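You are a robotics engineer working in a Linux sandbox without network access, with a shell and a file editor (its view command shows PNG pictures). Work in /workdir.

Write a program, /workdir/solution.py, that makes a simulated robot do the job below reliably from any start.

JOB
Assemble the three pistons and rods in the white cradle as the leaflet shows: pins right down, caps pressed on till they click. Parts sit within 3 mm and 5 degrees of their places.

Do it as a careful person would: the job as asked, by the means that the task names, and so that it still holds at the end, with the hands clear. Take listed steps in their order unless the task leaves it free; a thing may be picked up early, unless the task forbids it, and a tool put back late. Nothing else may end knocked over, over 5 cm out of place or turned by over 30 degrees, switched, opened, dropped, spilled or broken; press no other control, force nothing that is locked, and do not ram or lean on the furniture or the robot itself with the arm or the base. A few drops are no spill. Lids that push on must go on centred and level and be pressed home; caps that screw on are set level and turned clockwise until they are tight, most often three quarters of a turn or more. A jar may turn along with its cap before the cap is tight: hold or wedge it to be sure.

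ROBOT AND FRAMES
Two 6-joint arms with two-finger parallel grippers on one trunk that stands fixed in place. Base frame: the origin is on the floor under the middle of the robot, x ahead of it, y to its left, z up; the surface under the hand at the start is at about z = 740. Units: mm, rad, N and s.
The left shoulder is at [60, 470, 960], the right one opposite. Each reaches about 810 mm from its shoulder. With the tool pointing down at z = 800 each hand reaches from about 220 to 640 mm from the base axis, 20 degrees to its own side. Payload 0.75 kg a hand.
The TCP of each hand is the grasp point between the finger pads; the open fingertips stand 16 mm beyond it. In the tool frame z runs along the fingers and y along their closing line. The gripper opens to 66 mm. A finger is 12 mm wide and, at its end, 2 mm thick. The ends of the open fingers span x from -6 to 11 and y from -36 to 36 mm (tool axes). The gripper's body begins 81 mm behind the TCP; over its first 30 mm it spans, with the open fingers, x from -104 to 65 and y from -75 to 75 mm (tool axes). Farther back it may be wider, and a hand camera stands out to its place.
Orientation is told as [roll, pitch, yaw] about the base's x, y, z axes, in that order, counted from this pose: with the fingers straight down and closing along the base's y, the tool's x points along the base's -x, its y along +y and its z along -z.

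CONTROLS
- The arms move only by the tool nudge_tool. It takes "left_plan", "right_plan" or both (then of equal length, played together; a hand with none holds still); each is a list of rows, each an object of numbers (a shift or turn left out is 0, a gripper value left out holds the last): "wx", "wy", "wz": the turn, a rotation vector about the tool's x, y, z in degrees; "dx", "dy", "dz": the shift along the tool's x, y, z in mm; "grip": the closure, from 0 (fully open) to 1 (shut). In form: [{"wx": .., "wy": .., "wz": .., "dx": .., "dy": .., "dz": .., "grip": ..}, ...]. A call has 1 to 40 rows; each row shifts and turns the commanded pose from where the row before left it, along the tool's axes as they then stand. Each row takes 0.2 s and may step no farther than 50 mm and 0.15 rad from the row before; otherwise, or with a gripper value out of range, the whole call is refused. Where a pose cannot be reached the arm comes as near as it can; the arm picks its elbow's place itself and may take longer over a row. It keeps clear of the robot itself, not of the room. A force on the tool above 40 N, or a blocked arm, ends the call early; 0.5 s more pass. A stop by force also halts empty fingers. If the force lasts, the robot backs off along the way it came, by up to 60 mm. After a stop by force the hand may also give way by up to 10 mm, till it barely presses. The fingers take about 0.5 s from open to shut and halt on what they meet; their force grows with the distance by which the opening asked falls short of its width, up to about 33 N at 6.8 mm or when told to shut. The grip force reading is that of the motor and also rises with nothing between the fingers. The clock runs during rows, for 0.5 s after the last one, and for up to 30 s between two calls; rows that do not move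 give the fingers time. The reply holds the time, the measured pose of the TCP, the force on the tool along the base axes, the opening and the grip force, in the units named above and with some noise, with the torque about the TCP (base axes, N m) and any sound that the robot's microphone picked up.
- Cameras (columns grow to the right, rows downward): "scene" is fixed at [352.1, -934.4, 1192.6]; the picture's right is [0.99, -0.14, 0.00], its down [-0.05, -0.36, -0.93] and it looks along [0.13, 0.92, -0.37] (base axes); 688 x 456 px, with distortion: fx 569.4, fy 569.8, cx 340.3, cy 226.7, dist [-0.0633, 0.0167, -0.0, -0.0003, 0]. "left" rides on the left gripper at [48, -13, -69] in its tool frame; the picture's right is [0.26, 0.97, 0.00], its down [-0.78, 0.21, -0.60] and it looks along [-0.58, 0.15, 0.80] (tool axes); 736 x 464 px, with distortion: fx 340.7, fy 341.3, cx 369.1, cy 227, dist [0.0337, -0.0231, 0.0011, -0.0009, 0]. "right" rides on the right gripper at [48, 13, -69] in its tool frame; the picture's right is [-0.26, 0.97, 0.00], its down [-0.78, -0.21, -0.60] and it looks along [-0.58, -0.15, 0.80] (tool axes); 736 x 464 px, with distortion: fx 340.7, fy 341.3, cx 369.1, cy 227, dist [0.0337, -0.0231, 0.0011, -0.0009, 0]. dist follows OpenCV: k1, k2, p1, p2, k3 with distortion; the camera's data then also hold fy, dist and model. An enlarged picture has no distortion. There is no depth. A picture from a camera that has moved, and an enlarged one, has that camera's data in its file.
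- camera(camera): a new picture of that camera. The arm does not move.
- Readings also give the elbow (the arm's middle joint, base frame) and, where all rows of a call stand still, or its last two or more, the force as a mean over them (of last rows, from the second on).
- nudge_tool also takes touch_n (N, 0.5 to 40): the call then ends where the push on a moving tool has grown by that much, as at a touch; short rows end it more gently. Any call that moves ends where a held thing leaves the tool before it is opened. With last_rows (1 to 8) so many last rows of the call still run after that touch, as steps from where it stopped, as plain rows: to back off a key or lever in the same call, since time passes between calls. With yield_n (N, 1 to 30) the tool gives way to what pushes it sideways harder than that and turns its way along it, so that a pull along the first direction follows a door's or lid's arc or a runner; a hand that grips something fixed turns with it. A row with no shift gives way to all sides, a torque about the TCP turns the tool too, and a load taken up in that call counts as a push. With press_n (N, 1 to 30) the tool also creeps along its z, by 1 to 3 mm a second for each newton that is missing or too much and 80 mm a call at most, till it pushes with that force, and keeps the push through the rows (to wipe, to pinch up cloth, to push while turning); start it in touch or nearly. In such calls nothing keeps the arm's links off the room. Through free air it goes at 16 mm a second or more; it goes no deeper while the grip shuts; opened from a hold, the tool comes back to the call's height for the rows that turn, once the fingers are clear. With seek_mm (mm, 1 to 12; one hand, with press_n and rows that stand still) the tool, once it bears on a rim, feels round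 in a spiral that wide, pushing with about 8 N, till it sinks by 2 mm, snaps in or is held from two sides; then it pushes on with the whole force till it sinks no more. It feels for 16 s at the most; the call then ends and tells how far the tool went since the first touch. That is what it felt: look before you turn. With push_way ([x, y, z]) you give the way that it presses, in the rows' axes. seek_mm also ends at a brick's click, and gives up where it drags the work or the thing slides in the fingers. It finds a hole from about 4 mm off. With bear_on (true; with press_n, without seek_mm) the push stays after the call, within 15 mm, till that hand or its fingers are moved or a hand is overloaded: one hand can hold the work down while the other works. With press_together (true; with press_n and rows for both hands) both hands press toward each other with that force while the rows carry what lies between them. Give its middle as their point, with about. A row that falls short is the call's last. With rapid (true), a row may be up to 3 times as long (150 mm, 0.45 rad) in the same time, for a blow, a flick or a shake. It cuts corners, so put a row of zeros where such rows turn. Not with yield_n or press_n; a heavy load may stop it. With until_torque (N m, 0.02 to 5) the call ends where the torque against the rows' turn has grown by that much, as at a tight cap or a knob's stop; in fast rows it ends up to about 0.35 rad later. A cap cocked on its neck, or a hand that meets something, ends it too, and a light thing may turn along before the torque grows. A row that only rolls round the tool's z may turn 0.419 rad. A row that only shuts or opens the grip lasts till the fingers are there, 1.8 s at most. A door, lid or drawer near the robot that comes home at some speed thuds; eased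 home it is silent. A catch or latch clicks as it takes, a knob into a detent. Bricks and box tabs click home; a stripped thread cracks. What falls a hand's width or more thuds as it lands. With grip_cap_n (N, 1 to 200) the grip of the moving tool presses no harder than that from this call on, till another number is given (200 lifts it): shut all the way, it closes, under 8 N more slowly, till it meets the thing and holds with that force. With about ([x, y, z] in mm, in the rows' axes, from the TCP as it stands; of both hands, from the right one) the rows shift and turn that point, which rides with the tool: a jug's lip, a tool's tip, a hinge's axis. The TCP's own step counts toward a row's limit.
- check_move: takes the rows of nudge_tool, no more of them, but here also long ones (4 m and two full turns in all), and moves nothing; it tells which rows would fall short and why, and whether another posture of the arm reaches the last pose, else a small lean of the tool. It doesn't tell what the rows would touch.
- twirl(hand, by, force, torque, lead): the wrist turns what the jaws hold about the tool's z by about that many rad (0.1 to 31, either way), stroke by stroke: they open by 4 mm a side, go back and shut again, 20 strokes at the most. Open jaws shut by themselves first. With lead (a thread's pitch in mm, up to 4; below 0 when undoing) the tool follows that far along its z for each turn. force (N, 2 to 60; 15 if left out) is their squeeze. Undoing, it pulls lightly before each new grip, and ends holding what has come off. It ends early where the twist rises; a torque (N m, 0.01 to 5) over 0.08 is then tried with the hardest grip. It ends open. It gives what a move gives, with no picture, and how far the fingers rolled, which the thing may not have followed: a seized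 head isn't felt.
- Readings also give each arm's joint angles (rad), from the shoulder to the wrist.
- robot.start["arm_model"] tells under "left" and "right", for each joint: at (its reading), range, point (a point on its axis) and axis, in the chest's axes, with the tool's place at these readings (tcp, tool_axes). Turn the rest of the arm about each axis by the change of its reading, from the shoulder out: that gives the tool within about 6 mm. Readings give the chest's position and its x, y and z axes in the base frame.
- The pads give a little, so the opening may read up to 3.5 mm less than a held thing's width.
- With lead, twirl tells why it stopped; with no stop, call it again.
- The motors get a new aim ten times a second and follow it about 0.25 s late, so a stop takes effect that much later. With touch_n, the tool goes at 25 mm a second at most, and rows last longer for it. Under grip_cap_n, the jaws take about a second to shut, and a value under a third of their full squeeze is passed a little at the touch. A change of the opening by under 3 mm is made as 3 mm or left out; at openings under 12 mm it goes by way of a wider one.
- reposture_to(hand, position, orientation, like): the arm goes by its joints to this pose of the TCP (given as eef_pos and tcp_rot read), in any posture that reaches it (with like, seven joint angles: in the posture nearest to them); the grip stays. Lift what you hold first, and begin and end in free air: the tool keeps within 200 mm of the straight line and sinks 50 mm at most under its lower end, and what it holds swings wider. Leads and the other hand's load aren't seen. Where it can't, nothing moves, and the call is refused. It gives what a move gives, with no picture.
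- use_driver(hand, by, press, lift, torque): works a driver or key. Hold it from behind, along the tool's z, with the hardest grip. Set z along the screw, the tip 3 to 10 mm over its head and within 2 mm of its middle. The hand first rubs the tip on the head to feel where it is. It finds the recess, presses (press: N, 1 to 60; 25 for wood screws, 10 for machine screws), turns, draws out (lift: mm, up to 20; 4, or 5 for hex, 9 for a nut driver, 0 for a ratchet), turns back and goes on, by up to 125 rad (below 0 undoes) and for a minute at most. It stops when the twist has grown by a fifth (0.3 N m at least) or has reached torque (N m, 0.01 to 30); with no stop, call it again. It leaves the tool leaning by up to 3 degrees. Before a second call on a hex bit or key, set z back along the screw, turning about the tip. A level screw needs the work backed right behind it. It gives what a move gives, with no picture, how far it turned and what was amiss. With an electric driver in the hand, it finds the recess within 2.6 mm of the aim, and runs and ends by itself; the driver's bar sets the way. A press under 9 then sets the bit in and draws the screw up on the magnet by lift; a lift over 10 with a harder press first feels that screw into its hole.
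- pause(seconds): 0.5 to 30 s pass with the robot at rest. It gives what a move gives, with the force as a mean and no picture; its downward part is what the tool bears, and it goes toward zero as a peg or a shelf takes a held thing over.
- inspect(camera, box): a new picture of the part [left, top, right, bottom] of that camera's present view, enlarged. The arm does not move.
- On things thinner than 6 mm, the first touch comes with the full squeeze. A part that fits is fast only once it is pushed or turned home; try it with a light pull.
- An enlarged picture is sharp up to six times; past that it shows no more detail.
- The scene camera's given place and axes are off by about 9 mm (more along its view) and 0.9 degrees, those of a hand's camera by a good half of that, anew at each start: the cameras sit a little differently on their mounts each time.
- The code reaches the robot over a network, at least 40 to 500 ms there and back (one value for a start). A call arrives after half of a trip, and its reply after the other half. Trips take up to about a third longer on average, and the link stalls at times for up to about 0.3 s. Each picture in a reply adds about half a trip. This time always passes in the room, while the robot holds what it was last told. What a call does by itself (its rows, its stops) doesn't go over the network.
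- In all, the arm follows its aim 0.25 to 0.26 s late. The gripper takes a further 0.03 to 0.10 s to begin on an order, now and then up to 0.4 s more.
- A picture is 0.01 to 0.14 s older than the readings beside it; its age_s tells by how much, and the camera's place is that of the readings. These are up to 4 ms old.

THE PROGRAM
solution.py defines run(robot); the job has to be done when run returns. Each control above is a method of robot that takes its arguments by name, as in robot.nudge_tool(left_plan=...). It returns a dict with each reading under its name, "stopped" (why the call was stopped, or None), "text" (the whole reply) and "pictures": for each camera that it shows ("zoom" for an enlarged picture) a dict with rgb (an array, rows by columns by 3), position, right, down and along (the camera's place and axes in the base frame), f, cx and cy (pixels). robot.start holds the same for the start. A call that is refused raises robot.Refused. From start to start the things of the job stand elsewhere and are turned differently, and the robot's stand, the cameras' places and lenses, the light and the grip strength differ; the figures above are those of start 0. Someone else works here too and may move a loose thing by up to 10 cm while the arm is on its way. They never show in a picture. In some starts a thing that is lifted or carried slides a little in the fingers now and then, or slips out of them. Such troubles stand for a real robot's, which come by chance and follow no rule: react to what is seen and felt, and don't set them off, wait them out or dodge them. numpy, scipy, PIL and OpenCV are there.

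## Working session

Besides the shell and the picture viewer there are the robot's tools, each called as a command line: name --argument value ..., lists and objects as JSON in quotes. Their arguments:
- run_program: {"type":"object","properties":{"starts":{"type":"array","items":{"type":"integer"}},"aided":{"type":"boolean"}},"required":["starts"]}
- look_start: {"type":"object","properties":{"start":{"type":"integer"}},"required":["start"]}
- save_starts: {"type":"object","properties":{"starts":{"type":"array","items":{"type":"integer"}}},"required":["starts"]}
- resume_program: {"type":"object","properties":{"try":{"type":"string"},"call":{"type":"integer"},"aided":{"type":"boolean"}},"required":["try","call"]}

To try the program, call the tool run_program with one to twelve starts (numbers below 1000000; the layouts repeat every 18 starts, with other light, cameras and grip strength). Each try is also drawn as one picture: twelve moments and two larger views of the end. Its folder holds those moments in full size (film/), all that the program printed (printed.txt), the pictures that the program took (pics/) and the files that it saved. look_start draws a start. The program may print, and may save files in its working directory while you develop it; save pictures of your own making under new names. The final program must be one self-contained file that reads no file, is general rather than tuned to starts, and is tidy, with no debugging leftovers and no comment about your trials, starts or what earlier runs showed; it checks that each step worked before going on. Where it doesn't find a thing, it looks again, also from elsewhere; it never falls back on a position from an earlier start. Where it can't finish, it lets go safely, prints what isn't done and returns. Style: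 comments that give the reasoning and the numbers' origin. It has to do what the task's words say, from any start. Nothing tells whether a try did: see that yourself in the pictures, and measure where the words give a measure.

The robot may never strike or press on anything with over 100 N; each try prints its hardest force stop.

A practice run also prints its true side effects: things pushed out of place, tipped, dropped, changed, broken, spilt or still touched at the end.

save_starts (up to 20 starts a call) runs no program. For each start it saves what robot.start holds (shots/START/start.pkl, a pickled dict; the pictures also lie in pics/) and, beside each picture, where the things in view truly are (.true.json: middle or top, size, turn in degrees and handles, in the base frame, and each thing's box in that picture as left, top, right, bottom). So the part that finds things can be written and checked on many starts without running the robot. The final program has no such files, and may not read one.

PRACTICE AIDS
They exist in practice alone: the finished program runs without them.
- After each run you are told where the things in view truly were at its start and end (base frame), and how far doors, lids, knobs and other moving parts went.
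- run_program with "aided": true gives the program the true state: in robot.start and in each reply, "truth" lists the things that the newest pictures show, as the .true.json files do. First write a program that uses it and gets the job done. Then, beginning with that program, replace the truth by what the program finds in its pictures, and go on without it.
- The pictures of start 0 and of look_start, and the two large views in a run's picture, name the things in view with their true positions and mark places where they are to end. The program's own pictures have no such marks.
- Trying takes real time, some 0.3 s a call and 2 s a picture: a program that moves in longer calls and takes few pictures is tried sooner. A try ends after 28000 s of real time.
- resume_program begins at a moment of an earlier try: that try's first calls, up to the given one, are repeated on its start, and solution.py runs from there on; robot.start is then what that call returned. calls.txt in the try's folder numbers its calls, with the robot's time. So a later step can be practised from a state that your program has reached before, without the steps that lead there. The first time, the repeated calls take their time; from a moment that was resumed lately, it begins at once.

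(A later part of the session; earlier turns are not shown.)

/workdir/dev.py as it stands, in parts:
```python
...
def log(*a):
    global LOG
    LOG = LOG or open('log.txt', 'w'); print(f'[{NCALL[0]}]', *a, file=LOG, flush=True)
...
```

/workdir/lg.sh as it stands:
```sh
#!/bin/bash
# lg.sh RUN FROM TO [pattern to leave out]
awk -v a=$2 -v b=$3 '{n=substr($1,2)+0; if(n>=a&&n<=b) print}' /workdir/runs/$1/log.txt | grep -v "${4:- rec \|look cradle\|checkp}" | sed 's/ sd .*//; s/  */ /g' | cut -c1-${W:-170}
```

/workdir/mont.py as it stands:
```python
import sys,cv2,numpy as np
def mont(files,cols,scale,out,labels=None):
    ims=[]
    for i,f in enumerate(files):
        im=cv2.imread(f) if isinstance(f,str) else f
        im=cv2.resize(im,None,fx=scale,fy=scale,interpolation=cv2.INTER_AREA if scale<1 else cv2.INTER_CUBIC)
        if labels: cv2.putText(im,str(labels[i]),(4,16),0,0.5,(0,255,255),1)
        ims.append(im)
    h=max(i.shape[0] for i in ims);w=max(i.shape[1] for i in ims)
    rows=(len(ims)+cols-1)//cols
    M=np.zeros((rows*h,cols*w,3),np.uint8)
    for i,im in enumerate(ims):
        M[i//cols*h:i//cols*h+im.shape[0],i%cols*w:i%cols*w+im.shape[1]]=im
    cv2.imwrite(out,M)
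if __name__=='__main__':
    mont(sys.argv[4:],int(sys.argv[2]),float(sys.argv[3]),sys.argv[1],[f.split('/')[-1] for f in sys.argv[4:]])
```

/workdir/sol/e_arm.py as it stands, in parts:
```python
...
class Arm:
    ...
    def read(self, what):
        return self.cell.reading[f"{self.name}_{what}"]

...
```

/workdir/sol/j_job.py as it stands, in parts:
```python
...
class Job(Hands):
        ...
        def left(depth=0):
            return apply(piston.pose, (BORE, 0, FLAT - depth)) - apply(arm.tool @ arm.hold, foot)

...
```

```bash
cd /workdir && W=170 ./lg.sh 042_start16 163 208 " rec \|look cradle\|checkp" | head -70; ls runs/042_start16 | head -30; ls runs/042_start16/o018* runs/042_start16/o0209*|head -5; grep -c "pointer" runs/04*/log.txt
```

```text
[165] look piston share 0.71 shown 1891 [583.2 74.3 811.2] [0.3 0.2 2. ] moved [-0.98 0.51 -0.79 0.05 0.19 -0.02]
[165] hold [ 5.4 0.7 11.4] [176.6 -27.5 1.5]
[167] creep [ 0. 0. -2.84] 0 [ 3.34 0.08 -7.69] -3 [ 0.09 -0.04 -0.7 ] [ -4. -12. -19. -8. -4. -2.]
[168] creep [ 1.23 1.08 -2.61] 0 [ 2.22 -0.14 -4.84] -2 [ 0.63 0.13 -0.46] [ -4. -8. -29. -4. 2. -6.]
[169] creep [ 1.23 0.86 -2.67] 0 [ 0.47 1.32 -3.04] -1 [-0.42 0.92 -1.33] [ -5. -9. -24. -5. 2. -6.]
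[170] creep [-0. 1.29 -2.99] 0 [-0.79 1.55 -3.11] 0 [-1.52 1.54 -4.38] [ -7. -7. -19. -3. -1. -5.]
[171] creep [-0. 0.44 -2.17] 0 [-2.13 2.04 -2.91] 1 [-2.84 1.46 -6.36] [ -6. -6. -15. -6. 1. -3.]
[172] creep [-2.06 0. -0. ] 0 [-2.96 2.43 -3.07] 6 [-5.79 1.2 -6.52] [ -6. -19. 8. -3. -4. 2.]
[172] lowered [ 2.88 -2.34 1.89 -0.82 -0.9 -0.34]
[177] look piston share 0.51 shown 2225 [585.6 73.1 788.3] [-0.1 0.9 1.1] moved [ 0.9 -1.91 0.13 -0.12 0.74 -0.83]
[177] look piston share 0.72 shown 2120 [589.5 73.8 789.5] [1.7 2.3 0.9] moved [ 4.79 -1.35 1.25 1.69 2.19 -1. ]
[177] look piston share 0.86 shown 2109 [588.4 74.1 791.6] [1.7 4.6 0.7] moved [ 3.65 -1.08 3.39 1.69 4.42 -1.26]
[177] sits piston 1 [-25.29 -0.7 12.64 1.84 4.49 -1.39]
[177] pointer 0.7182783235461553 left [0. 0. 0.] [ 0. -45.8 2. ]
[181] look piston share 0.80 shown 1989 [589.3 74. 791.5] [-0.1 3.4 0.8] moved [-0.03 0.02 -0.32 -1.73 -1.04 0.13]
[184] creep [ 1. 1.06 -2.62] 0 [ 3.38 0.74 -5.39] 0 [-0.33 0.76 0.06] [ -7. -8. -21. 2. 1. -10.]
[185] creep [ 0.64 1.79 -2.47] 0 [ 1.69 -1.04 -2.58] -3 [0.46 0.1 0.41] [ -6. -8. -21. -0. -2. -9.]
[186] creep [ 1.89 0. -2.51] 0 [ 0.34 0.7 -0.23] -1 [0.15 0.3 0.25] [ -6. -6. -24. 2. 3. -12.]
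[187] creep [ 0. 0. -3.] 0 [ 0.04 -0.22 -5.68] 1 [ 0.34 0.18 -0.74] [ -5. -5. -23. -4. 1. -4.]
[188] creep [ 0. -0. -3.] 0 [-1.07 0.5 -5.52] 7 [-0.94 -0.14 -3.57] [ -6. -2. -23. 5. 2. -3.]
[189] creep [-0. -0. -3.] 0 [-1.61 1.29 -4.33] 7 [-1.89 0.01 -5.38] [ -6. -2. -17. 0. -2. 4.]
[190] creep [ 1.71 2.41 -0. ] 0 [25.06 4.97 -2.56] 8 [-1.83 2.69 -3.61] [ -9. -2. -24. 7. 5. -11.]
[191] creep [0.64 3.5 0. ] 0 [23.92 5.05 -2.08] 9 [-2.03 5.42 -3.13] [-14. -3. -22. 6. 2. -12.]
[192] creep [0. 3.67 0. ] 0 [20.48 2.3 -1.78] 5 [-2.42 4.71 -2.83] [-12. -5. -17. 3. 2. -12.]
[193] creep [2.29 2.33 0. ] 0 [16.73 0.71 -1.15] 7 [-1.62 3.24 -2.2 ] [ -9. -3. -23. 6. 6. -12.]
[194] creep [3.15 1.71 0. ] 0 [13.37 1.42 0.19] 5 [-1.33 3.04 -0.86] [ -9. -6. -22. 6. 6. -13.]
[195] creep [2.28 2.49 0. ] 0 [10.36 0.83 0.34] 3 [-0.74 2.97 -0.71] [ -9. -5. -23. 3. 3. -11.]
[196] creep [2.39 2.34 0. ] 0 [6.28 0.85 0.5 ] 3 [-1.25 2.44 -0.55] [ -9. -6. -21. 9. 5. -16.]
[197] creep [1.87 2.61 0. ] 0 [5.24 1.35 0.28] 5 [-0.47 4.66 -0.77] [-11. -2. -27. 4. 4. -13.]
[198] creep [1.32 2.92 0. ] 0 [3.15 1.74 0.35] 8 [-0.91 6.39 -0.71] [-14. -2. -27. 8. 5. -16.]
[199] creep [0.74 3.28 0. ] 0 [0.74 1.41 0.16] 10 [-1.66 7.74 -0.89] [-16. -4. -22. 5. 3. -12.]
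[200] creep [-0. 1.05 0. ] 0 [0.35 1.22 0.18] 10 [-1.8 8.39 -0.87] [-17. -5. -22. 5. 3. -14.]
[201] creep [-0. 0.76 0. ] 0 [-0.33 1.41 0.31] 10 [-2.42 8.81 -0.74] [-18. -8. -15. 3. 0. -11.]
[202] creep [-0. 0.51 0. ] 0 [-0.37 1.33 0.37] 12 [-2.39 9.23 -0.68] [-18. -7. -16. -1. 1. -6.]
[203] creep [-0. 0.45 0. ] 0 [-0.47 1.42 0.38] 12 [-2.52 9.68 -0.67] [-18. -8. -14. -2. -0. -6.]
[204] creep [-0. 0.44 0. ] 0 [-0.47 1.42 0.38] 12 [-2.52 10.12 -0.67] [-19. -8. -14. -1. -1. -7.]
[205] creep [-0. 0.44 0. ] 0 [-0.47 1.42 0.38] 12 [-2.52 10.57 -0.67] [-20. -8. -14. -1. -1. -8.]
calls.txt
ck_0081_survey.pkl
ck_0153_piston0.pkl
ck_0413_piston1.pkl
ck_0464_piston-1.pkl
ck_0525_rod1.pkl
ck_0580_rod-1.pkl
ck_0641_rod0.pkl
ck_0701_pin1.pkl
ck_0771_pin-1.pkl
ck_0937_pin0.pkl
ck_1025_cap1.pkl
ck_1119_cap-1.pkl
ck_1195_cap0.pkl
film
film.png
log.txt
look0177.pkl
look0209.pkl
look0254.pkl
look0258.pkl
look0262.pkl
look0266.pkl
look0273.pkl
look0283.pkl
look0287.pkl
look0391.pkl
look0552.pkl
look0632.pkl
look0641.pkl
runs/042_start16/o0181_look_0.jpg
runs/042_start16/o0181_look_1.jpg
runs/042_start16/o0209_look_0.jpg
runs/042_start16/o0209_look_1.jpg
runs/042_start16/o0209_lookb_0.jpg
runs/040_start28/log.txt:1
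runs/040_start30/log.txt:1
runs/040_start33/log.txt:1
runs/040_start36/log.txt:1
runs/040_start42/log.txt:1
runs/040_start44/log.txt:2
runs/041_start10/log.txt:1
runs/041_start12/log.txt:2
runs/041_start13/log.txt:2
runs/041_start3/log.txt:1
runs/041_start5/log.txt:2
runs/041_start9/log.txt:2
runs/042_start15/log.txt:1
runs/042_start16/log.txt:2
runs/042_start17/log.txt:2
runs/042_start19/log.txt:1
runs/042_start24/log.txt:1
runs/042_start26/log.txt:2
```

```bash
cd /workdir && ls runs/042_start16/o0177* runs/042_start16/o0165*; python3 mont.py m.png 2 1 runs/042_start16/o0165_look_1.jpg runs/042_start16/o0177_lookc_1.jpg runs/042_start16/o0181_look_1.jpg runs/042_start16/o0209_look_0.jpg; for r in runs/03[89]* runs/04*; do grep -H "plan piston\|pointer\|lowered\|sits piston" $r/log.txt | sed 's/runs.//; s/.log.txt//; s/  */ /g' | grep -B3 -A1 pointer | grep -v "^--" | cut -c1-130; done | head -150
```

```text
runs/042_start16/o0165_look_0.jpg
runs/042_start16/o0165_look_1.jpg
runs/042_start16/o0177_look_0.jpg
runs/042_start16/o0177_look_1.jpg
runs/042_start16/o0177_lookb_0.jpg
runs/042_start16/o0177_lookb_1.jpg
runs/042_start16/o0177_lookc_0.jpg
runs/042_start16/o0177_lookc_1.jpg
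038_start30:[117] sits piston 0 [-18.77 -2.09 10.09 0.5 1.74 0.99]
038_start30:[117] pointer 0.30595609878627283 left [0. 0. 0.] [ -0. -48.7 -18.5]
038_start30:[143] sits piston 0 [-0.67 -0.15 0.07 0.05 0.17 -0.76]
039_start20:[128] plan piston 1 0.59 left x 17 z -1 lean 32 roll 0 spun [-27.4 90. 47.9] [0. 0. 0.]
039_start20:[147] lowered [ 0.7 -1.01 1.38 -0.12 0.09 -0.11]
039_start20:[152] sits piston 1 [-25.22 -1.49 13.01 -0.22 4.4 -0.57]
039_start20:[152] pointer 0.6415705257703888 left [0. 0. 0.] [ 0. -45.8 -3.8]
039_start20:[179] sits piston 1 [-0.14 0.86 0.13 0.02 -1.07 0.18]
039_start22:[91] plan piston 0 0.68 right x 11 z -5 lean 48 roll 7 [-11.4 0. 47.9] [0. 0. 0.]
039_start22:[110] lowered [ 0.08 -0.21 -0.16 -0.06 0.04 -0.32]
039_start22:[114] sits piston 0 [-10.04 1.38 11.17 0.16 1.16 -0.79]
039_start22:[114] pointer 0.4052121798212541 right [0. 0. 0.] [ -0. -48.7 17. ]
039_start22:[133] sits piston 0 [-0.03 -0.04 -0.12 1.13 -0.18 1.32]
039_start25:[91] plan piston 0 0.7 right x 11 z -5 lean 48 roll 7 [-11.4 0. 47.9] [0. 0. 0.]
039_start25:[109] lowered [-0.7 -0.56 0.53 -0.03 0.62 -0.1 ]
039_start25:[113] sits piston 0 [-11.14 -0.89 10.92 0.3 2.38 0.12]
039_start25:[113] pointer 0.4111405667055487 right [0. 0. 0.] [ 0. -45.8 15.2]
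039_start25:[134] sits piston 0 [-0.7 -0.45 0.05 0.07 0.33 0.76]
039_start28:[81] plan piston 0 0.42 left x 15 z 3 lean 44 roll 7 spun [-27.4 0. 47.9] [0. 0. 0.]
039_start28:[98] lowered [ 1.11 -1.79 3.01 -0.12 -0.63 -0.32]
039_start28:[102] sits piston 0 [-25.37 -0.43 12.95 0.34 4.14 -2.13]
039_start28:[102] pointer 0.3540156692737694 left [0. 0. 0.] [ -0. -51.6 -10.6]
039_start28:[133] sits piston 0 [-0.5 -0.24 -0.11 0.13 0.03 -0.33]
039_start30:[127] plan piston 0 0.48 right x 9 z -3 lean 41 roll 15 [-27.4 0. 47.9] [0. 0. 0.]
039_start30:[153] lowered [ 2.87 0.66 0.15 0.48 -0.81 -0.04]
039_start30:[158] sits piston 0 [-24.63 1.79 12.03 0.27 1.68 1.02]
039_start30:[158] pointer 0.2877320806463509 left [0. 0. 0.] [ -0. -48.7 -18.8]
039_start30:[183] sits piston 0 [ 0.04 -0.53 -0.18 -0.57 -0.05 -0.32]
039_start31:[102] plan piston 0 0.7 right x 12 z -4 lean 52 roll 7 [-11.4 -0. 47.9] [0. 0. 0.]
039_start31:[120] lowered [ 0.62 -0.66 0.48 0. 0.07 -0.05]
039_start31:[124] sits piston 0 [-10.27 -0.83 11.22 -0.03 1.93 0.18]
039_start31:[124] pointer 0.4600137098091576 right [0. 0. 0.] [ -0. -48.7 13. ]
039_start31:[143] sits piston 0 [ 0.19 0.02 -0.19 -0.97 -0.47 0.36]
039_start31:[143] plan piston 1 0.6 left x 27 z -1 lean 32 roll 0 spun [-27.4 90. 47.9] [0. 0. 0.]
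039_start31:[163] lowered [ 1.81 -1.58 1.08 -0.34 0.03 -0.23]
039_start31:[167] sits piston 1 [-24.86 -2.39 12.48 1.73 4.53 -0.47]
039_start31:[167] pointer 0.717573897086243 left [0. 0. 0.] [ -0. -48.7 1.5]
039_start31:[193] sits piston 1 [ 0.09 -0.4 0.14 0.19 -0.04 -0.53]
039_start33:[90] plan piston 0 0.74 right x 21 z -5 lean 48 roll 7 [-11.4 -0. 47.9] [0. 0. 0.]
039_start33:[111] lowered [ 0.62 -0.52 -0.6 -0.03 0.21 -0.08]
039_start33:[115] sits piston 0 [-9.11 0.81 11.13 -0.1 1.45 -0.09]
039_start33:[115] pointer 0.4865093753479113 right [0. 0. 0.] [ 0. -45.8 14.9]
039_start33:[142] sits piston 0 [ 0.83 -0.1 0.05 -0.12 -0.78 -0.04]
039_start36:[111] plan piston 0 0.71 left x 27 z 0 lean 41 roll 15 spun [-11.4 0. 47.9] [0. 0. 0.]
039_start36:[132] lowered [ 0.53 -0.08 1.22 -0.36 -0.31 -0.12]
039_start36:[136] sits piston 0 [-10.9 -1.14 9.82 0.68 1.23 -0.21]
039_start36:[136] pointer 0.4720199262723016 left [0. 0. 0.] [ -0. -45.8 -10.6]
039_start36:[158] sits piston 0 [-0.16 -0.66 0.13 0.21 0.11 0.19]
039_start42:[89] plan piston 0 0.61 left x 17 z 0 lean 41 roll 15 spun [-19.4 -0. 47.9] [0. 0. 0.]
039_start42:[111] lowered [ 1.71 -2.81 1.05 -0.23 -0.86 -0.65]
039_start42:[116] sits piston 0 [-18.57 -3.86 12.15 1.73 3.22 0.67]
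039_start42:[116] pointer 0.33336139841820295 left [0. 0. 0.] [ -0. -45.8 -16.4]
039_start42:[140] sits piston 0 [ 0.65 0.78 -0.26 -0.2 -0.42 -0.65]
039_start44:[104] plan piston 0 0.7 right x 11 z -5 lean 44 roll 7 [-11.4 0. 47.9] [0. 0. 0.]
039_start44:[121] lowered [-0.05 0.55 -0.95 -0.26 0.76 -0.09]
039_start44:[125] sits piston 0 [-11.3 -0.28 11.61 -0.1 1.57 -0. ]
039_start44:[125] pointer 0.4712839869882336 right [0. 0. 0.] [ 0. -45.8 14. ]
039_start44:[145] sits piston 0 [-0.1 -0.03 -0.09 -0.06 -0.3 0.04]
039_start44:[166] plan piston 1 0.81 left x 35 z -5 lean 48 roll -7 [-11.4 90. 47.9] [0. 0. 0.]
039_start44:[187] lowered [ 0.55 -0.31 -0.13 0.1 0.32 0.1 ]
039_start44:[191] sits piston 1 [-12.57 -0.38 11.6 0.27 1.64 0.48]
039_start44:[191] pointer 0.6527007504735355 left [0. 0. 0.] [ 0. -48.7 -3.1]
039_start44:[211] sits piston 1 [ 0.32 -0.2 -0.01 -0.69 -1.35 -0.01]
040_start28:[108] plan piston 0 0.57 left x 17 z 0 lean 41 roll 15 spun [-19.4 -0. 47.9] [0. 0. 0.]
040_start28:[127] lowered [ 0.39 -0.67 2.19 -0.34 -0.41 -0.01]
040_start28:[131] sits piston 0 [-17.83 -0.72 10.04 0.89 0.69 0.23]
040_start28:[131] pointer 0.35014436203454546 left [0. 0. 0.] [ 0. -51.6 -10.7]
040_start28:[160] sits piston 0 [-0.38 0.9 -0.14 0.16 0.05 -0.06]
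040_start30:[87] plan piston 0 0.53 left x 17 z 0 lean 41 roll 15 spun [-27.4 -0. 47.9] [0. 0. 0.]
040_start30:[106] lowered [-0.31 0.02 1.82 0.04 -0.18 -0.48]
040_start30:[111] sits piston 0 [-28.5 1.73 13.39 -0.95 4.79 -0.85]
040_start30:[111] pointer 0.29503884689023163 left [0. 0. 0.] [ 0. -48.7 -18.4]
040_start30:[138] sits piston 0 [ 0.23 -0.14 -0.23 -0.74 -0.07 -0.52]
040_start33:[89] plan piston 0 0.67 right x 21 z -5 lean 48 roll 7 [-11.4 0. 47.9] [0. 0. 0.]
040_start33:[107] lowered [-0.31 -0.31 -0.23 -0.01 -0.02 -0.25]
040_start33:[112] sits piston 0 [-10.36 0.5 11.22 -0.15 1.48 1.08]
040_start33:[112] pointer 0.4856324656358269 right [0. 0. 0.] [ 0. -45.8 14.7]
040_start33:[130] sits piston 0 [-0.04 0.25 0.03 -0.12 -1. -0.14]
040_start36:[92] plan piston 0 0.43 left x 15 z 3 lean 44 roll 7 spun [-19.4 -0. 47.9] [0. 0. 0.]
040_start36:[111] lowered [ 0.86 -1.42 2.03 0.08 -0.11 0.08]
040_start36:[115] sits piston 0 [-17.01 -1.36 9.79 0.23 0.91 -0.27]
040_start36:[115] pointer 0.46684542320912475 left [0. 0. 0.] [ 0. -45.8 -10.8]
040_start36:[142] sits piston 0 [-0.75 0.76 0.05 0.25 0.19 0.27]
040_start42:[91] plan piston 0 0.57 left x 17 z 0 lean 41 roll 15 spun [-19.4 -0. 47.9] [0. 0. 0.]
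040_start42:[113] lowered [ 0.48 -1.61 0.83 -0.36 -0.52 -0.17]
040_start42:[117] sits piston 0 [-18.63 -1.63 11.21 -0.61 0.88 -0.32]
040_start42:[117] pointer 0.33308034650780177 left [0. 0. 0.] [ 0. -45.8 -16.3]
040_start42:[141] sits piston 0 [ 0.36 -0.72 -0.12 -0.29 -0.4 -0.88]
040_start44:[90] plan piston 0 0.63 right x 11 z -5 lean 44 roll 7 [-11.4 0. 47.9] [0. 0. 0.]
040_start44:[108] lowered [ 0.09 -0.47 0.09 -0.02 0.47 0.07]
040_start44:[113] sits piston 0 [-10.68 0.29 11.19 0.2 1.3 0.01]
040_start44:[113] pointer 0.4737905448817944 right [0. 0. 0.] [ 0. -45.8 14. ]
040_start44:[134] sits piston 0 [ 0.46 0.38 -0.3 -0.58 -1.15 0.66]
040_start44:[159] plan piston 1 0.74 left x 36 z -3 lean 60 roll -7 [-11.4 90. 47.9] [0. 0. 0.]
040_start44:[182] lowered [ 2.23 -2.61 0.78 -0.49 -0.9 -0.2 ]
040_start44:[186] sits piston 1 [-9.15 -3.17 10.88 0.3 1.02 -0.53]
040_start44:[186] pointer 0.6625106072829089 left [0. 0. 0.] [ -0. -48.7 -3.2]
040_start44:[211] sits piston 1 [ 0.14 -0.74 0.11 0.01 -0.97 0.49]
041_start10:[123] plan piston 0 0.57 left x 17 z 0 lean 41 roll 15 spun [-19.4 0. 47.9] [0. 0. 0.]
041_start10:[143] lowered [-0.3 -0.58 2.03 -0.25 -0.12 -0.09]
041_start10:[148] sits piston 0 [-17.68 -0.4 9.69 0.67 1.4 0.23]
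041_start10:[148] pointer 0.34387560823639296 left [0. 0. 0.] [ -0. -51.6 -10.7]
041_start10:[173] sits piston 0 [ 0.39 -0.61 -0.06 0.21 -0.26 0.23]
041_start12:[95] plan piston 0 0.53 left x 17 z 0 lean 41 roll 15 spun [-27.4 0. 47.9] [0. 0. 0.]
041_start12:[116] lowered [ 1.61 -1.22 1.65 -0.1 -0.12 -0.21]
041_start12:[120] sits piston 0 [-25.22 -0.74 12.89 -0.74 4.03 -0.48]
041_start12:[120] pointer 0.3018152266541086 left [0. 0. 0.] [ 0. -48.7 -18.4]
041_start12:[144] sits piston 0 [-0.62 0.2 -0.02 -0.06 0.16 -0.64]
041_start12:[367] plan piston -1 0.74 right x 34 z -5 lean 40 roll 7 [-11.4 -90. 47.9] [0. 0. 0.]
041_start12:[388] lowered [0.92 0.39 0.26 0.13 0.21 0.3 ]
041_start12:[392] sits piston -1 [-9.69 0.85 10.83 0.16 2.05 -0.47]
041_start12:[392] pointer 0.6705062452045826 right [0. 0. 0.] [ 0. -40.1 4.5]
041_start12:[415] sits piston -1 [-0.86 1.15 0.58 0.41 -0.05 -0.81]
041_start13:[130] plan piston 0 0.66 right x 27 z 1 lean 45 roll-15 spun [-11.4 -0. 47.9] [0. 0. 0.]
041_start13:[149] lowered [ 0.6 0.53 2.19 0.01 -0.17 0.14]
041_start13:[153] sits piston 0 [-13.12 -0.76 12.19 0.76 3.97 0.3 ]
041_start13:[153] pointer 0.457105155726056 right [0. 0. 0.] [ 0. -48.7 13.1]
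041_start13:[174] sits piston 0 [ 0.21 0.63 -0.06 -0.17 -1.14 -0.34]
041_start13:[174] plan piston 1 0.55 left x 15 z 3 lean 44 roll -7 spun [-11.4 90. 47.9] [0. 0. 0.]
041_start13:[194] lowered [ 0.23 -0.89 1.64 -0.32 -0.06 -0.07]
041_start13:[198] sits piston 1 [-10.67 -0.42 11.09 0.41 1.94 0.01]
041_start13:[198] pointer 0.7183386540990446 left [0. 0. 0.] [ 0. -48.7 1.5]
041_start13:[219] sits piston 1 [-0.39 0.39 -0.11 0.12 -1.82 0.18]
041_start3:[89] plan piston 0 0.67 right x 35 z -5 lean 48 roll 7 [-19.4 -0. 47.9] [0. 0. 0.]
041_start3:[106] lowered [ 0.2 -0.87 0.39 -0.07 0.5 0.14]
041_start3:[110] sits piston 0 [-19.39 -2.29 12.29 0.16 3.69 1.06]
041_start3:[110] pointer 0.534750990297222 right [0. 0. 0.] [ 0. -48.7 9.5]
041_start3:[140] sits piston 0 [-0.1 0.78 0.17 0.18 0.22 0.48]
041_start5:[105] plan piston 0 0.72 right x 35 z -5 lean 48 roll 7 [-11.4 -0. 47.9] [0. 0. 0.]
041_start5:[123] lowered [ 0.4 -0.24 0.63 -0.04 0.34 -0.1 ]
041_start5:[127] sits piston 0 [-11.22 0.16 10.97 0.41 1.96 1.44]
041_start5:[127] pointer 0.581801212023766 right [0. 0. 0.] [ -0. -45.8 7.8]
041_start5:[146] sits piston 0 [-0.29 0.76 0.23 0.48 0.2 -0.49]
041_start5:[146] plan piston 1 0.56 left x 17 z -2 lean 28 roll 0 spun [-27.4 90. 47.9] [0. 0. 0.]
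041_start5:[166] lowered [ 2.2 -2.16 1.86 -0.38 -0.78 -0.76]
041_start5:[170] sits piston 1 [-24. -2.17 11.52 0.22 6.12 -1.72]
041_start5:[170] pointer 0.7284994290043926 left [0. 0. 0.] [ -0. -45.8 2.4]
041_start5:[195] sits piston 1 [-1.24 -0.55 -0.32 0.24 -1.79 0. ]
041_start9:[88] plan piston 0 0.58 left x 17 z 0 lean 41 roll 15 spun [-11.4 0. 47.9] [0. 0. 0.]
041_start9:[104] lowered [ 0.31 0.7 0.68 -0. 0.39 0.18]
041_start9:[108] sits piston 0 [-10.14 -1.74 10.15 0.12 2.65 -0.39]
041_start9:[108] pointer 0.40281419422959847 left [0. 0. 0.] [ 0. -51.6 -11.3]
041_start9:[127] sits piston 0 [-10.21 -0.94 11.3 1.26 3.31 -0.31]
041_start9:[127] pointer 0.41632126443766115 left [0. 0. 0.] [ 0. -51.6 -11.1]
041_start9:[149] sits piston 0 [ 0.31 0.49 -0.04 0.25 -1.11 -0.71]
042_start15:[89] plan piston 0 0.67 right x 21 z -5 lean 48 roll 7 [-11.4 0. 47.9] [0. 0. 0.]
042_start15:[107] lowered [-0.04 0.37 0.18 -0.22 -0.01 0.01]
042_start15:[111] sits piston 0 [-12.24 -0.5 11.17 -0.08 1.14 -0.45]
042_start15:[111] pointer 0.4791140126232457 right [0. 0. 0.] [ 0. -45.8 14.8]
042_start15:[133] sits piston 0 [ 0.3 0.61 0.04 -0. -1.02 0.25]
```

View /workdir/m.png

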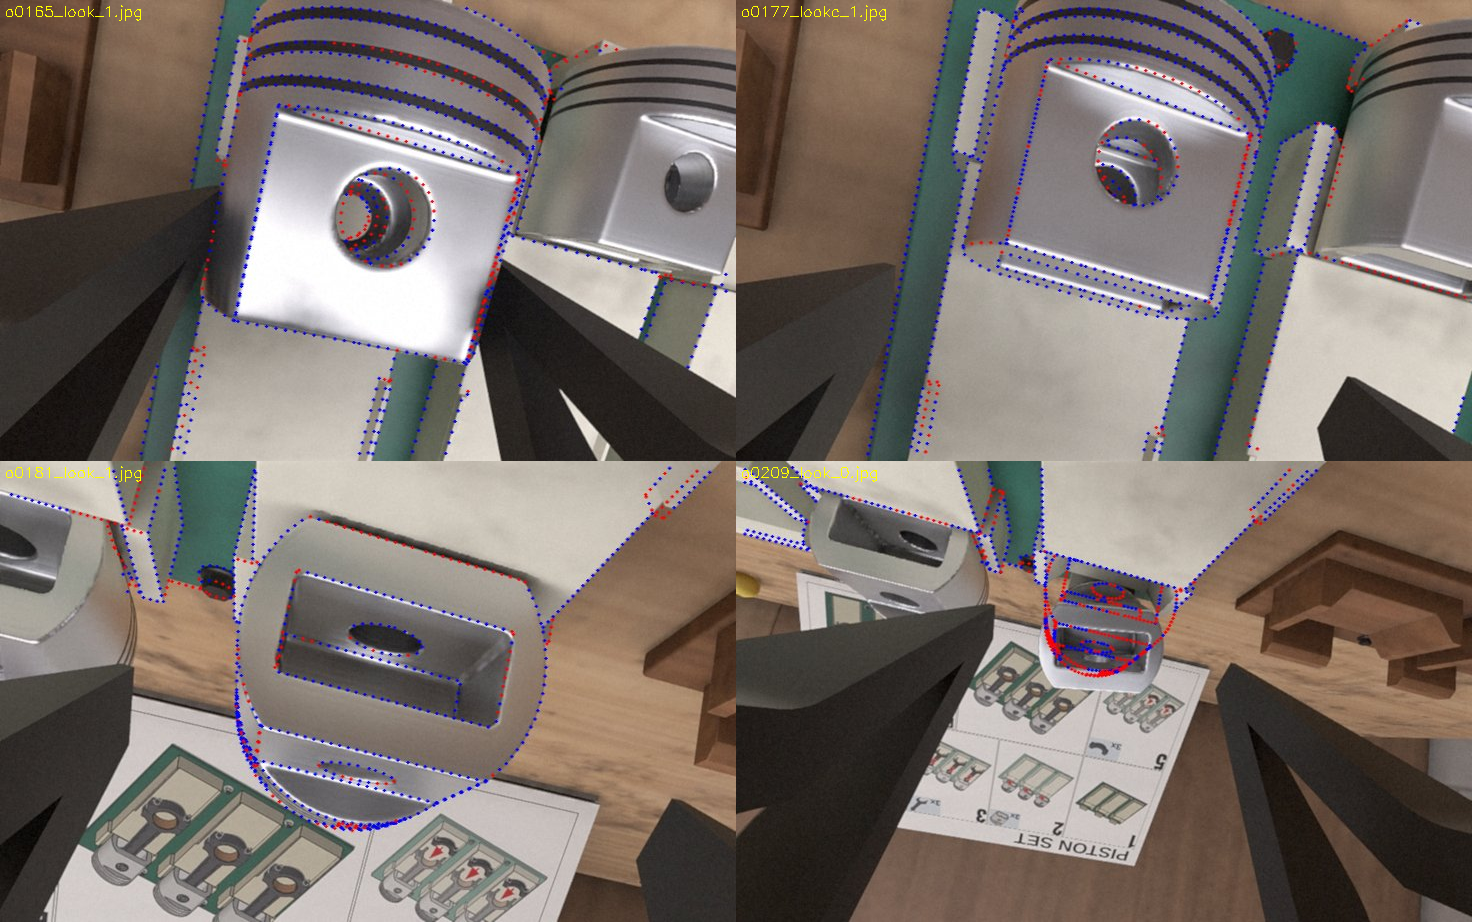

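```bash
cd /workdir && cat > pushes.py <<'E'
import re,glob,sys,numpy as np
for f in sorted(sum((glob.glob(f'runs/{p}*/log.txt') for p in sys.argv[1:]),[])):
    L=open(f).read().split('\n')
    for i,l in enumerate(L):
        if ' pointer ' in l:
            pre=[x for x in L[:i] if 'sits piston' in x][-1]; out=[]
            for x in L[i+1:]:
                if 'sits piston' in x or 'hunt' in x: break
                if 'creep' in x:
                    g=re.findall(r'\[([^\]]*)\]',x); left=np.array(g[2].split(),float); ah=np.array(g[3].split(),float)
                    out.append('%.0f/%.0f(%.0f)'%(left[0],left[2],np.hypot(*ah[:2])))
            print(f[5:16],l.split()[3][0],re.sub(' +',' ',pre)[16:45],'|',' '.join(out[3:]))
E
python3 pushes.py 040 041 042
```

```text
040_start28 l n 0 [-17.83 -0.72 10.04 0.89  | -0/-1(1) -1/-5(2) -2/-4(2) 18/-2(2) 16/-1(4) 14/-1(5) 9/-0(3) 6/-0(4) 4/0(6) 3/-0(9) -2/-1(5) -2/-1(1) -2/1(2) -2/1(6) -2/1(7) -2/1(10) -3/1(12)
040_start30 l n 0 [-28.5 1.73 13.39 -0.95 4 | 0/-7(1) -0/-7(2) -1/-5(2) 29/-3(3) 27/-3(5) 24/-3(5) 20/-4(4) 17/-3(5) 14/-3(5) 12/-3(6) 9/-2(6) 7/-2(6) 4/-1(7) 1/-1(8) -1/-1(7)
040_start33 r n 0 [-10.36 0.5 11.22 -0.15 1 | -2/-5(1) -2/-4(2) 10/-1(3) 8/-1(5) 4/0(2) 1/1(3)
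040_start36 l n 0 [-17.01 -1.36 9.79 0.23 0 | -1/-2(1) -1/-2(1) -1/-2(2) -2/-0(2) -0/-5(3) 17/-3(4) 16/-3(5) 12/-3(4) 9/-2(5) 7/-2(6) 3/-0(2) 0/1(1) -0/1(1) -0/1(1) -1/1(1)
040_start42 l n 0 [-18.63 -1.63 11.21 -0.61 | -1/-2(1) -1/-2(2) -1/-2(2) 19/-7(3) 17/-7(4) 15/-6(5) 11/-6(4) 9/-5(5) 8/-4(6) 6/-3(6) 3/1(4) 1/0(5)
040_start44 r n 0 [-10.68 0.29 11.19 0.2 1. | -1/-6(2) -2/-6(2) 11/-5(3) 10/-5(5) 8/-5(7) 6/-4(8) 3/1(4) 1/1(4) -0/0(4)
040_start44 l n 1 [-9.15 -3.17 10.88 0.3 1. | -0/-0(2) -1/-7(2) -2/-6(4) -1/-3(5) -0/-2(4) -0/-2(4) 11/-1(5) 9/-1(7) 7/-1(7) 5/0(8) 4/0(9) 2/-0(11) 1/-0(11)
041_start10 l n 0 [-17.68 -0.4 9.69 0.67 1. | 0/-2(0) 0/-1(1) 0/-1(2) -1/-1(2) -1/-6(1) 17/-5(3) 14/-4(4) 12/-4(4) 9/-3(4) 6/-3(4) 3/-1(4) 2/-1(5) -0/-1(5)
041_start12 l n 0 [-25.22 -0.74 12.89 -0.74 | -1/-5(1) -1/-4(1) 27/-3(4) 24/-3(6) 21/-3(6) 19/-2(6) 15/-2(5) 12/-2(5) 9/-3(6) 5/-1(6) 2/-0(3) -1/-0(4)
041_start12 r n -1 [-9.69 0.85 10.83 0.16 2 | 0/-6(1) -1/-6(1) -2/-5(3) -3/-5(6) 10/-5(5) 10/-4(6) 8/-4(7) 5/-4(7) 2/0(2) 0/0(1) -1/0(0)
041_start13 r n 0 [-13.12 -0.76 12.19 0.76  | 0/-5(1) -0/-5(1) 14/-4(2) 12/-4(3) 9/-4(4) 6/-4(5) 3/0(1) 1/0(0) -1/1(0)
041_start13 l n 1 [-10.67 -0.42 11.09 0.41  | -1/-6(2) 11/-5(2) 10/-4(4) 8/-4(5) 5/-4(4) 3/0(3) 2/0(4) 1/0(4)
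041_start3/ r n 0 [-19.39 -2.29 12.29 0.16  | 0/-5(1) -1/-5(2) -1/-3(3) -2/-2(4) 19/-0(4) 18/1(6) 17/1(9) 15/1(12) 14/1(15) 11/1(17) 8/1(17) 4/1(16) -1/1(14) -1/1(12) -2/1(10) -2/2(7) -2/2(4) -2/2(2)
041_start5/ r n 0 [-11.22 0.16 10.97 0.41 1 | -0/-5(1) 11/-4(3) 10/-4(5) 8/-4(5) 4/-2(5) 2/0(4) 0/0(3)
041_start5/ l n 1 [-24. -2.17 11.52 0.22 6. | -0/-6(2) -1/-6(3) 24/-5(5) 22/-5(6) 20/-4(5) 16/-5(5) 13/-3(5) 12/-3(6) 9/-2(6) 6/-2(6) 3/-0(4) -0/0(5)
041_start9/ l n 0 [-10.14 -1.74 10.15 0.12  | 1/-0(1) -0/-6(1) -1/-4(1) -1/-0(1) 11/-0(3) 10/-0(7) 10/-0(10) 7/-0(12) 6/-0(14)
041_start9/ l n 0 [-10.21 -0.94 11.3 1.26 3 | 1/-2(1) 1/-2(1) 0/-2(1) 8/-0(4) 8/-0(7) 6/-0(10) 5/-0(13) 4/-0(16) 2/-0(18) 0/-0(17)
042_start15 r n 0 [-12.24 -0.5 11.17 -0.08  | 0/-0(1) -1/-7(1) -1/-5(2) 12/-4(3) 9/-3(5) 6/-3(4) 2/0(0) -0/0(1) -1/0(3) -1/0(3)
042_start16 r n 0 [-11.07 0.22 11.3 0.01 2. | -1/-2(1) -1/-2(1) -1/-1(1) -0/-5(1) 10/-4(2) 8/-3(4) 6/-3(5) 1/-1(1) -1/-0(2) -1/0(3) -0/0(3)
042_start16 l n 1 [-25.29 -0.7 12.64 1.84 4 | 0/-6(0) -1/-6(1) -2/-4(2) 25/-3(3) 24/-2(6) 20/-2(5) 17/-1(4) 13/0(3) 10/0(3) 6/0(3) 5/0(5) 3/0(6) 1/0(8) 0/0(9) -0/0(9) -0/0(10) -0/0(10) -0/0(10) -0/0(11)
042_start17 r n 0 [-24.78 0.96 12.66 0.58 5 | 0/-6(1) -1/-5(2) -2/-5(3) 24/-4(3) 23/-4(5) 22/-4(8) 19/-4(8) 17/-4(7) 13/-5(6) 9/-5(6) 8/-5(7) 6/-4(7) 4/-4(7) -0/1(1) -2/2(3) -2/2(5) -2/2(6) -2/2(7) -2/2(8)
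042_start17 l n 1 [-9.72 0.88 11.64 0.28 3. | -0/-5(1) -2/-5(2) -2/-5(3) 8/-4(4) 8/-4(6) 7/-3(8) 4/-3(7) 1/0(4) -1/0(4) -1/0(3) -1/0(2) -1/0(3) -1/0(3) -1/0(4)
042_start19 r n 0 [-11.57 0.18 11.04 0.1 1. | -0/-6(1) -1/-6(2) 12/-6(2) 9/-5(4) 8/-5(6) 7/-4(8) 4/-4(8) 3/1(5) 1/1(4) -0/1(4) -2/1(3) -2/1(1) -2/1(1) -2/1(3)
042_start24 l n 0 [-25.2 -2.39 13.12 1.11 4 | -1/-6(2) -2/-6(2) 25/-4(4) 24/-4(6) 23/-4(7) 18/-4(5) 14/-3(5) 14/-2(6) 9/-1(5) 7/-1(6) 4/-0(5) 1/-0(6) 1/0(6)
042_start26 r n 0 [-25.6 0.01 12.34 0.04 3. | -0/-1(0) -0/-7(0) -1/-7(1) 24/-7(2) 23/-6(4) 22/-6(7) 19/-6(6) 15/-7(5) 13/-7(5) 11/-6(6) 9/-6(7) 8/-5(8) 5/-5(7) 4/-5(7) 1/0(3) -1/0(1) -1/1(0) -1/1(2) -1/1(3)
042_start26 l n 1 [-10.72 -1.45 10.98 -0.55 | -0/-7(1) -2/-6(3) 11/-5(4) 9/-5(5) 7/-4(6) 6/-4(7) -0/-1(2) 2/-1(1) 1/-1(1)
```

```bash
cd /workdir && sed -n '186,210p' runs/042_start16/calls.txt | cut -c1-330; cat runs/042_start16/printed.txt | tail -5
```

```text
186 315.6 s nudge_tool
187 316.6 s nudge_tool
188 317.6 s nudge_tool
189 318.7 s nudge_tool
190 319.7 s nudge_tool
191 320.7 s nudge_tool
192 321.7 s nudge_tool
193 322.8 s nudge_tool
194 323.8 s nudge_tool
195 324.8 s nudge_tool
196 325.8 s nudge_tool
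197 326.8 s nudge_tool
198 327.8 s nudge_tool
199 328.8 s nudge_tool
200 329.8 s nudge_tool
201 331.0 s nudge_tool
202 332.0 s nudge_tool
203 333.0 s nudge_tool
204 334.0 s nudge_tool
205 335.0 s nudge_tool
206 337.4 s nudge_tool
207 338.8 s nudge_tool
208 339.1 s inspect
209 339.6 s inspect
210 345.5 s nudge_tool
DONE
[1196] 2611 372 ['273 the piston sits too badly in the fingers', '324 test drop piston', '371 test drop piston', '476 test drop rod', '536 test drop rod', '811 test drop pin', '888 test drop pin', '1037 test drop cap']
```

```bash
cd /workdir && cat > solution.py <<'E'
def run(robot):
    r=robot.inspect(camera="left", box=[0,0,736,464])
    r=robot.inspect(camera="scene", box=[350,195,470,275])
    print([t for t in r.get("truth",[]) if "piston" in str(t)][:6])
E
```

```text
(no output)
```

resume_program --try "042_start16" --call 196

```text
start 16: the program ran to its end; ended at 327 s after 2 calls; force stops 0; side effects: none; picture: runs/043_start16/film.png
truly, at the start (base frame, mm): piston middle [618.0, 362.0, 779.0], turned -90.0 degrees; connecting rod middle [669.0, -225.0, 748.0], turned -82.0 degrees; gudgeon pin middle [485.0, 298.0, 763.0], turned -90.0 degrees; piston middle [619.0, 272.0, 779.0], turned -90.0 degrees; connecting rod middle [593.0, -320.0, 748.0], turned -90.0 degrees; gudgeon pin middle [485.0, 250.0, 763.0], turned -90.0 degrees; piston middle [620.0, 182.0, 779.0], turned -90.0 degrees; connecting rod middle [638.0, -424.0, 748.0], turned -95.0 degrees; gudgeon pin middle [486.0, 202.0, 763.0], turned -90.0 degrees; big-end cap middle [343.0, -102.0, 748.0], turned -122.0 degrees; big-end cap middle [402.0, -197.0, 748.0], turned -113.0 degrees; big-end cap middle [477.0, -424.0, 748.0], turned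 -107.0 degrees
truly, at the end (base frame, mm): piston middle [618.0, 362.0, 779.0], turned -90.0 degrees; connecting rod middle [669.0, -225.0, 748.0], turned -82.0 degrees; gudgeon pin middle [485.0, 298.0, 763.0], turned -90.0 degrees; piston middle [650.0, 64.0, 790.0], turned -85.0 degrees; connecting rod middle [593.0, -320.0, 748.0], turned -90.0 degrees; gudgeon pin middle [485.0, 250.0, 763.0], turned -90.0 degrees; piston middle [641.0, -29.0, 779.0], turned -89.0 degrees; connecting rod middle [638.0, -424.0, 748.0], turned -95.0 degrees; gudgeon pin middle [486.0, 202.0, 763.0], turned -90.0 degrees; big-end cap middle [343.0, -102.0, 748.0], turned -122.0 degrees; big-end cap middle [402.0, -197.0, 748.0], turned -113.0 degrees; big-end cap middle [477.0, -424.0, 748.0], turned -107.0 degrees; leaflet middle [917.0, 1.0, 873.0], turned -88.0 degrees
[]
```

resume_program --try "042_start16" --call 205

```text
start 16: the program ran to its end; ended at 336 s after 2 calls; force stops 0; side effects: pr piston is still touched; picture: runs/044_start16/film.png
truly, at the start (base frame, mm): piston middle [618.0, 362.0, 779.0], turned -90.0 degrees; connecting rod middle [669.0, -225.0, 748.0], turned -82.0 degrees; gudgeon pin middle [485.0, 298.0, 763.0], turned -90.0 degrees; piston middle [619.0, 272.0, 779.0], turned -90.0 degrees; connecting rod middle [593.0, -320.0, 748.0], turned -90.0 degrees; gudgeon pin middle [485.0, 250.0, 763.0], turned -90.0 degrees; piston middle [620.0, 182.0, 779.0], turned -90.0 degrees; connecting rod middle [638.0, -424.0, 748.0], turned -95.0 degrees; gudgeon pin middle [486.0, 202.0, 763.0], turned -90.0 degrees; big-end cap middle [343.0, -102.0, 748.0], turned -122.0 degrees; big-end cap middle [402.0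, -197.0, 748.0], turned -113.0 degrees; big-end cap middle [477.0, -424.0, 748.0], turned -107.0 degrees
truly, at the end (base frame, mm): piston middle [618.0, 362.0, 779.0], turned -90.0 degrees; connecting rod middle [669.0, -225.0, 748.0], turned -82.0 degrees; gudgeon pin middle [485.0, 298.0, 763.0], turned -90.0 degrees; piston middle [650.0, 64.0, 790.0], turned -85.0 degrees; connecting rod middle [593.0, -320.0, 748.0], turned -90.0 degrees; gudgeon pin middle [485.0, 250.0, 763.0], turned -90.0 degrees; piston middle [641.0, -29.0, 779.0], turned -89.0 degrees; connecting rod middle [638.0, -424.0, 748.0], turned -95.0 degrees; gudgeon pin middle [486.0, 202.0, 763.0], turned -90.0 degrees; big-end cap middle [343.0, -102.0, 748.0], turned -122.0 degrees; big-end cap middle [402.0, -197.0, 748.0], turned -113.0 degrees; big-end cap middle [477.0, -424.0, 748.0], turned -107.0 degrees; leaflet middle [917.0, 1.0, 873.0], turned -88.0 degrees
[]
```

```bash
cd /workdir && ls runs/043_start16/pics runs/044_start16/pics runs/044_start16/film; python3 mont.py m.png 2 1 runs/043_start16/pics/*zoom*.png runs/044_start16/pics/*zoom*.png
```

```text
runs/043_start16/pics:
232_zoom.json
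232_zoom.png
233_zoom.json
233_zoom.png

runs/044_start16/film:
00_325s.png
01_325s.png
02_325s.png
03_325s.png
04_325s.png
05_325s.png
06_336s.png
07_336s.png
08_336s.png
09_336s.png
10_336s.png
11_336s.png

runs/044_start16/pics:
243_zoom.json
243_zoom.png
244_zoom.json
244_zoom.png
```

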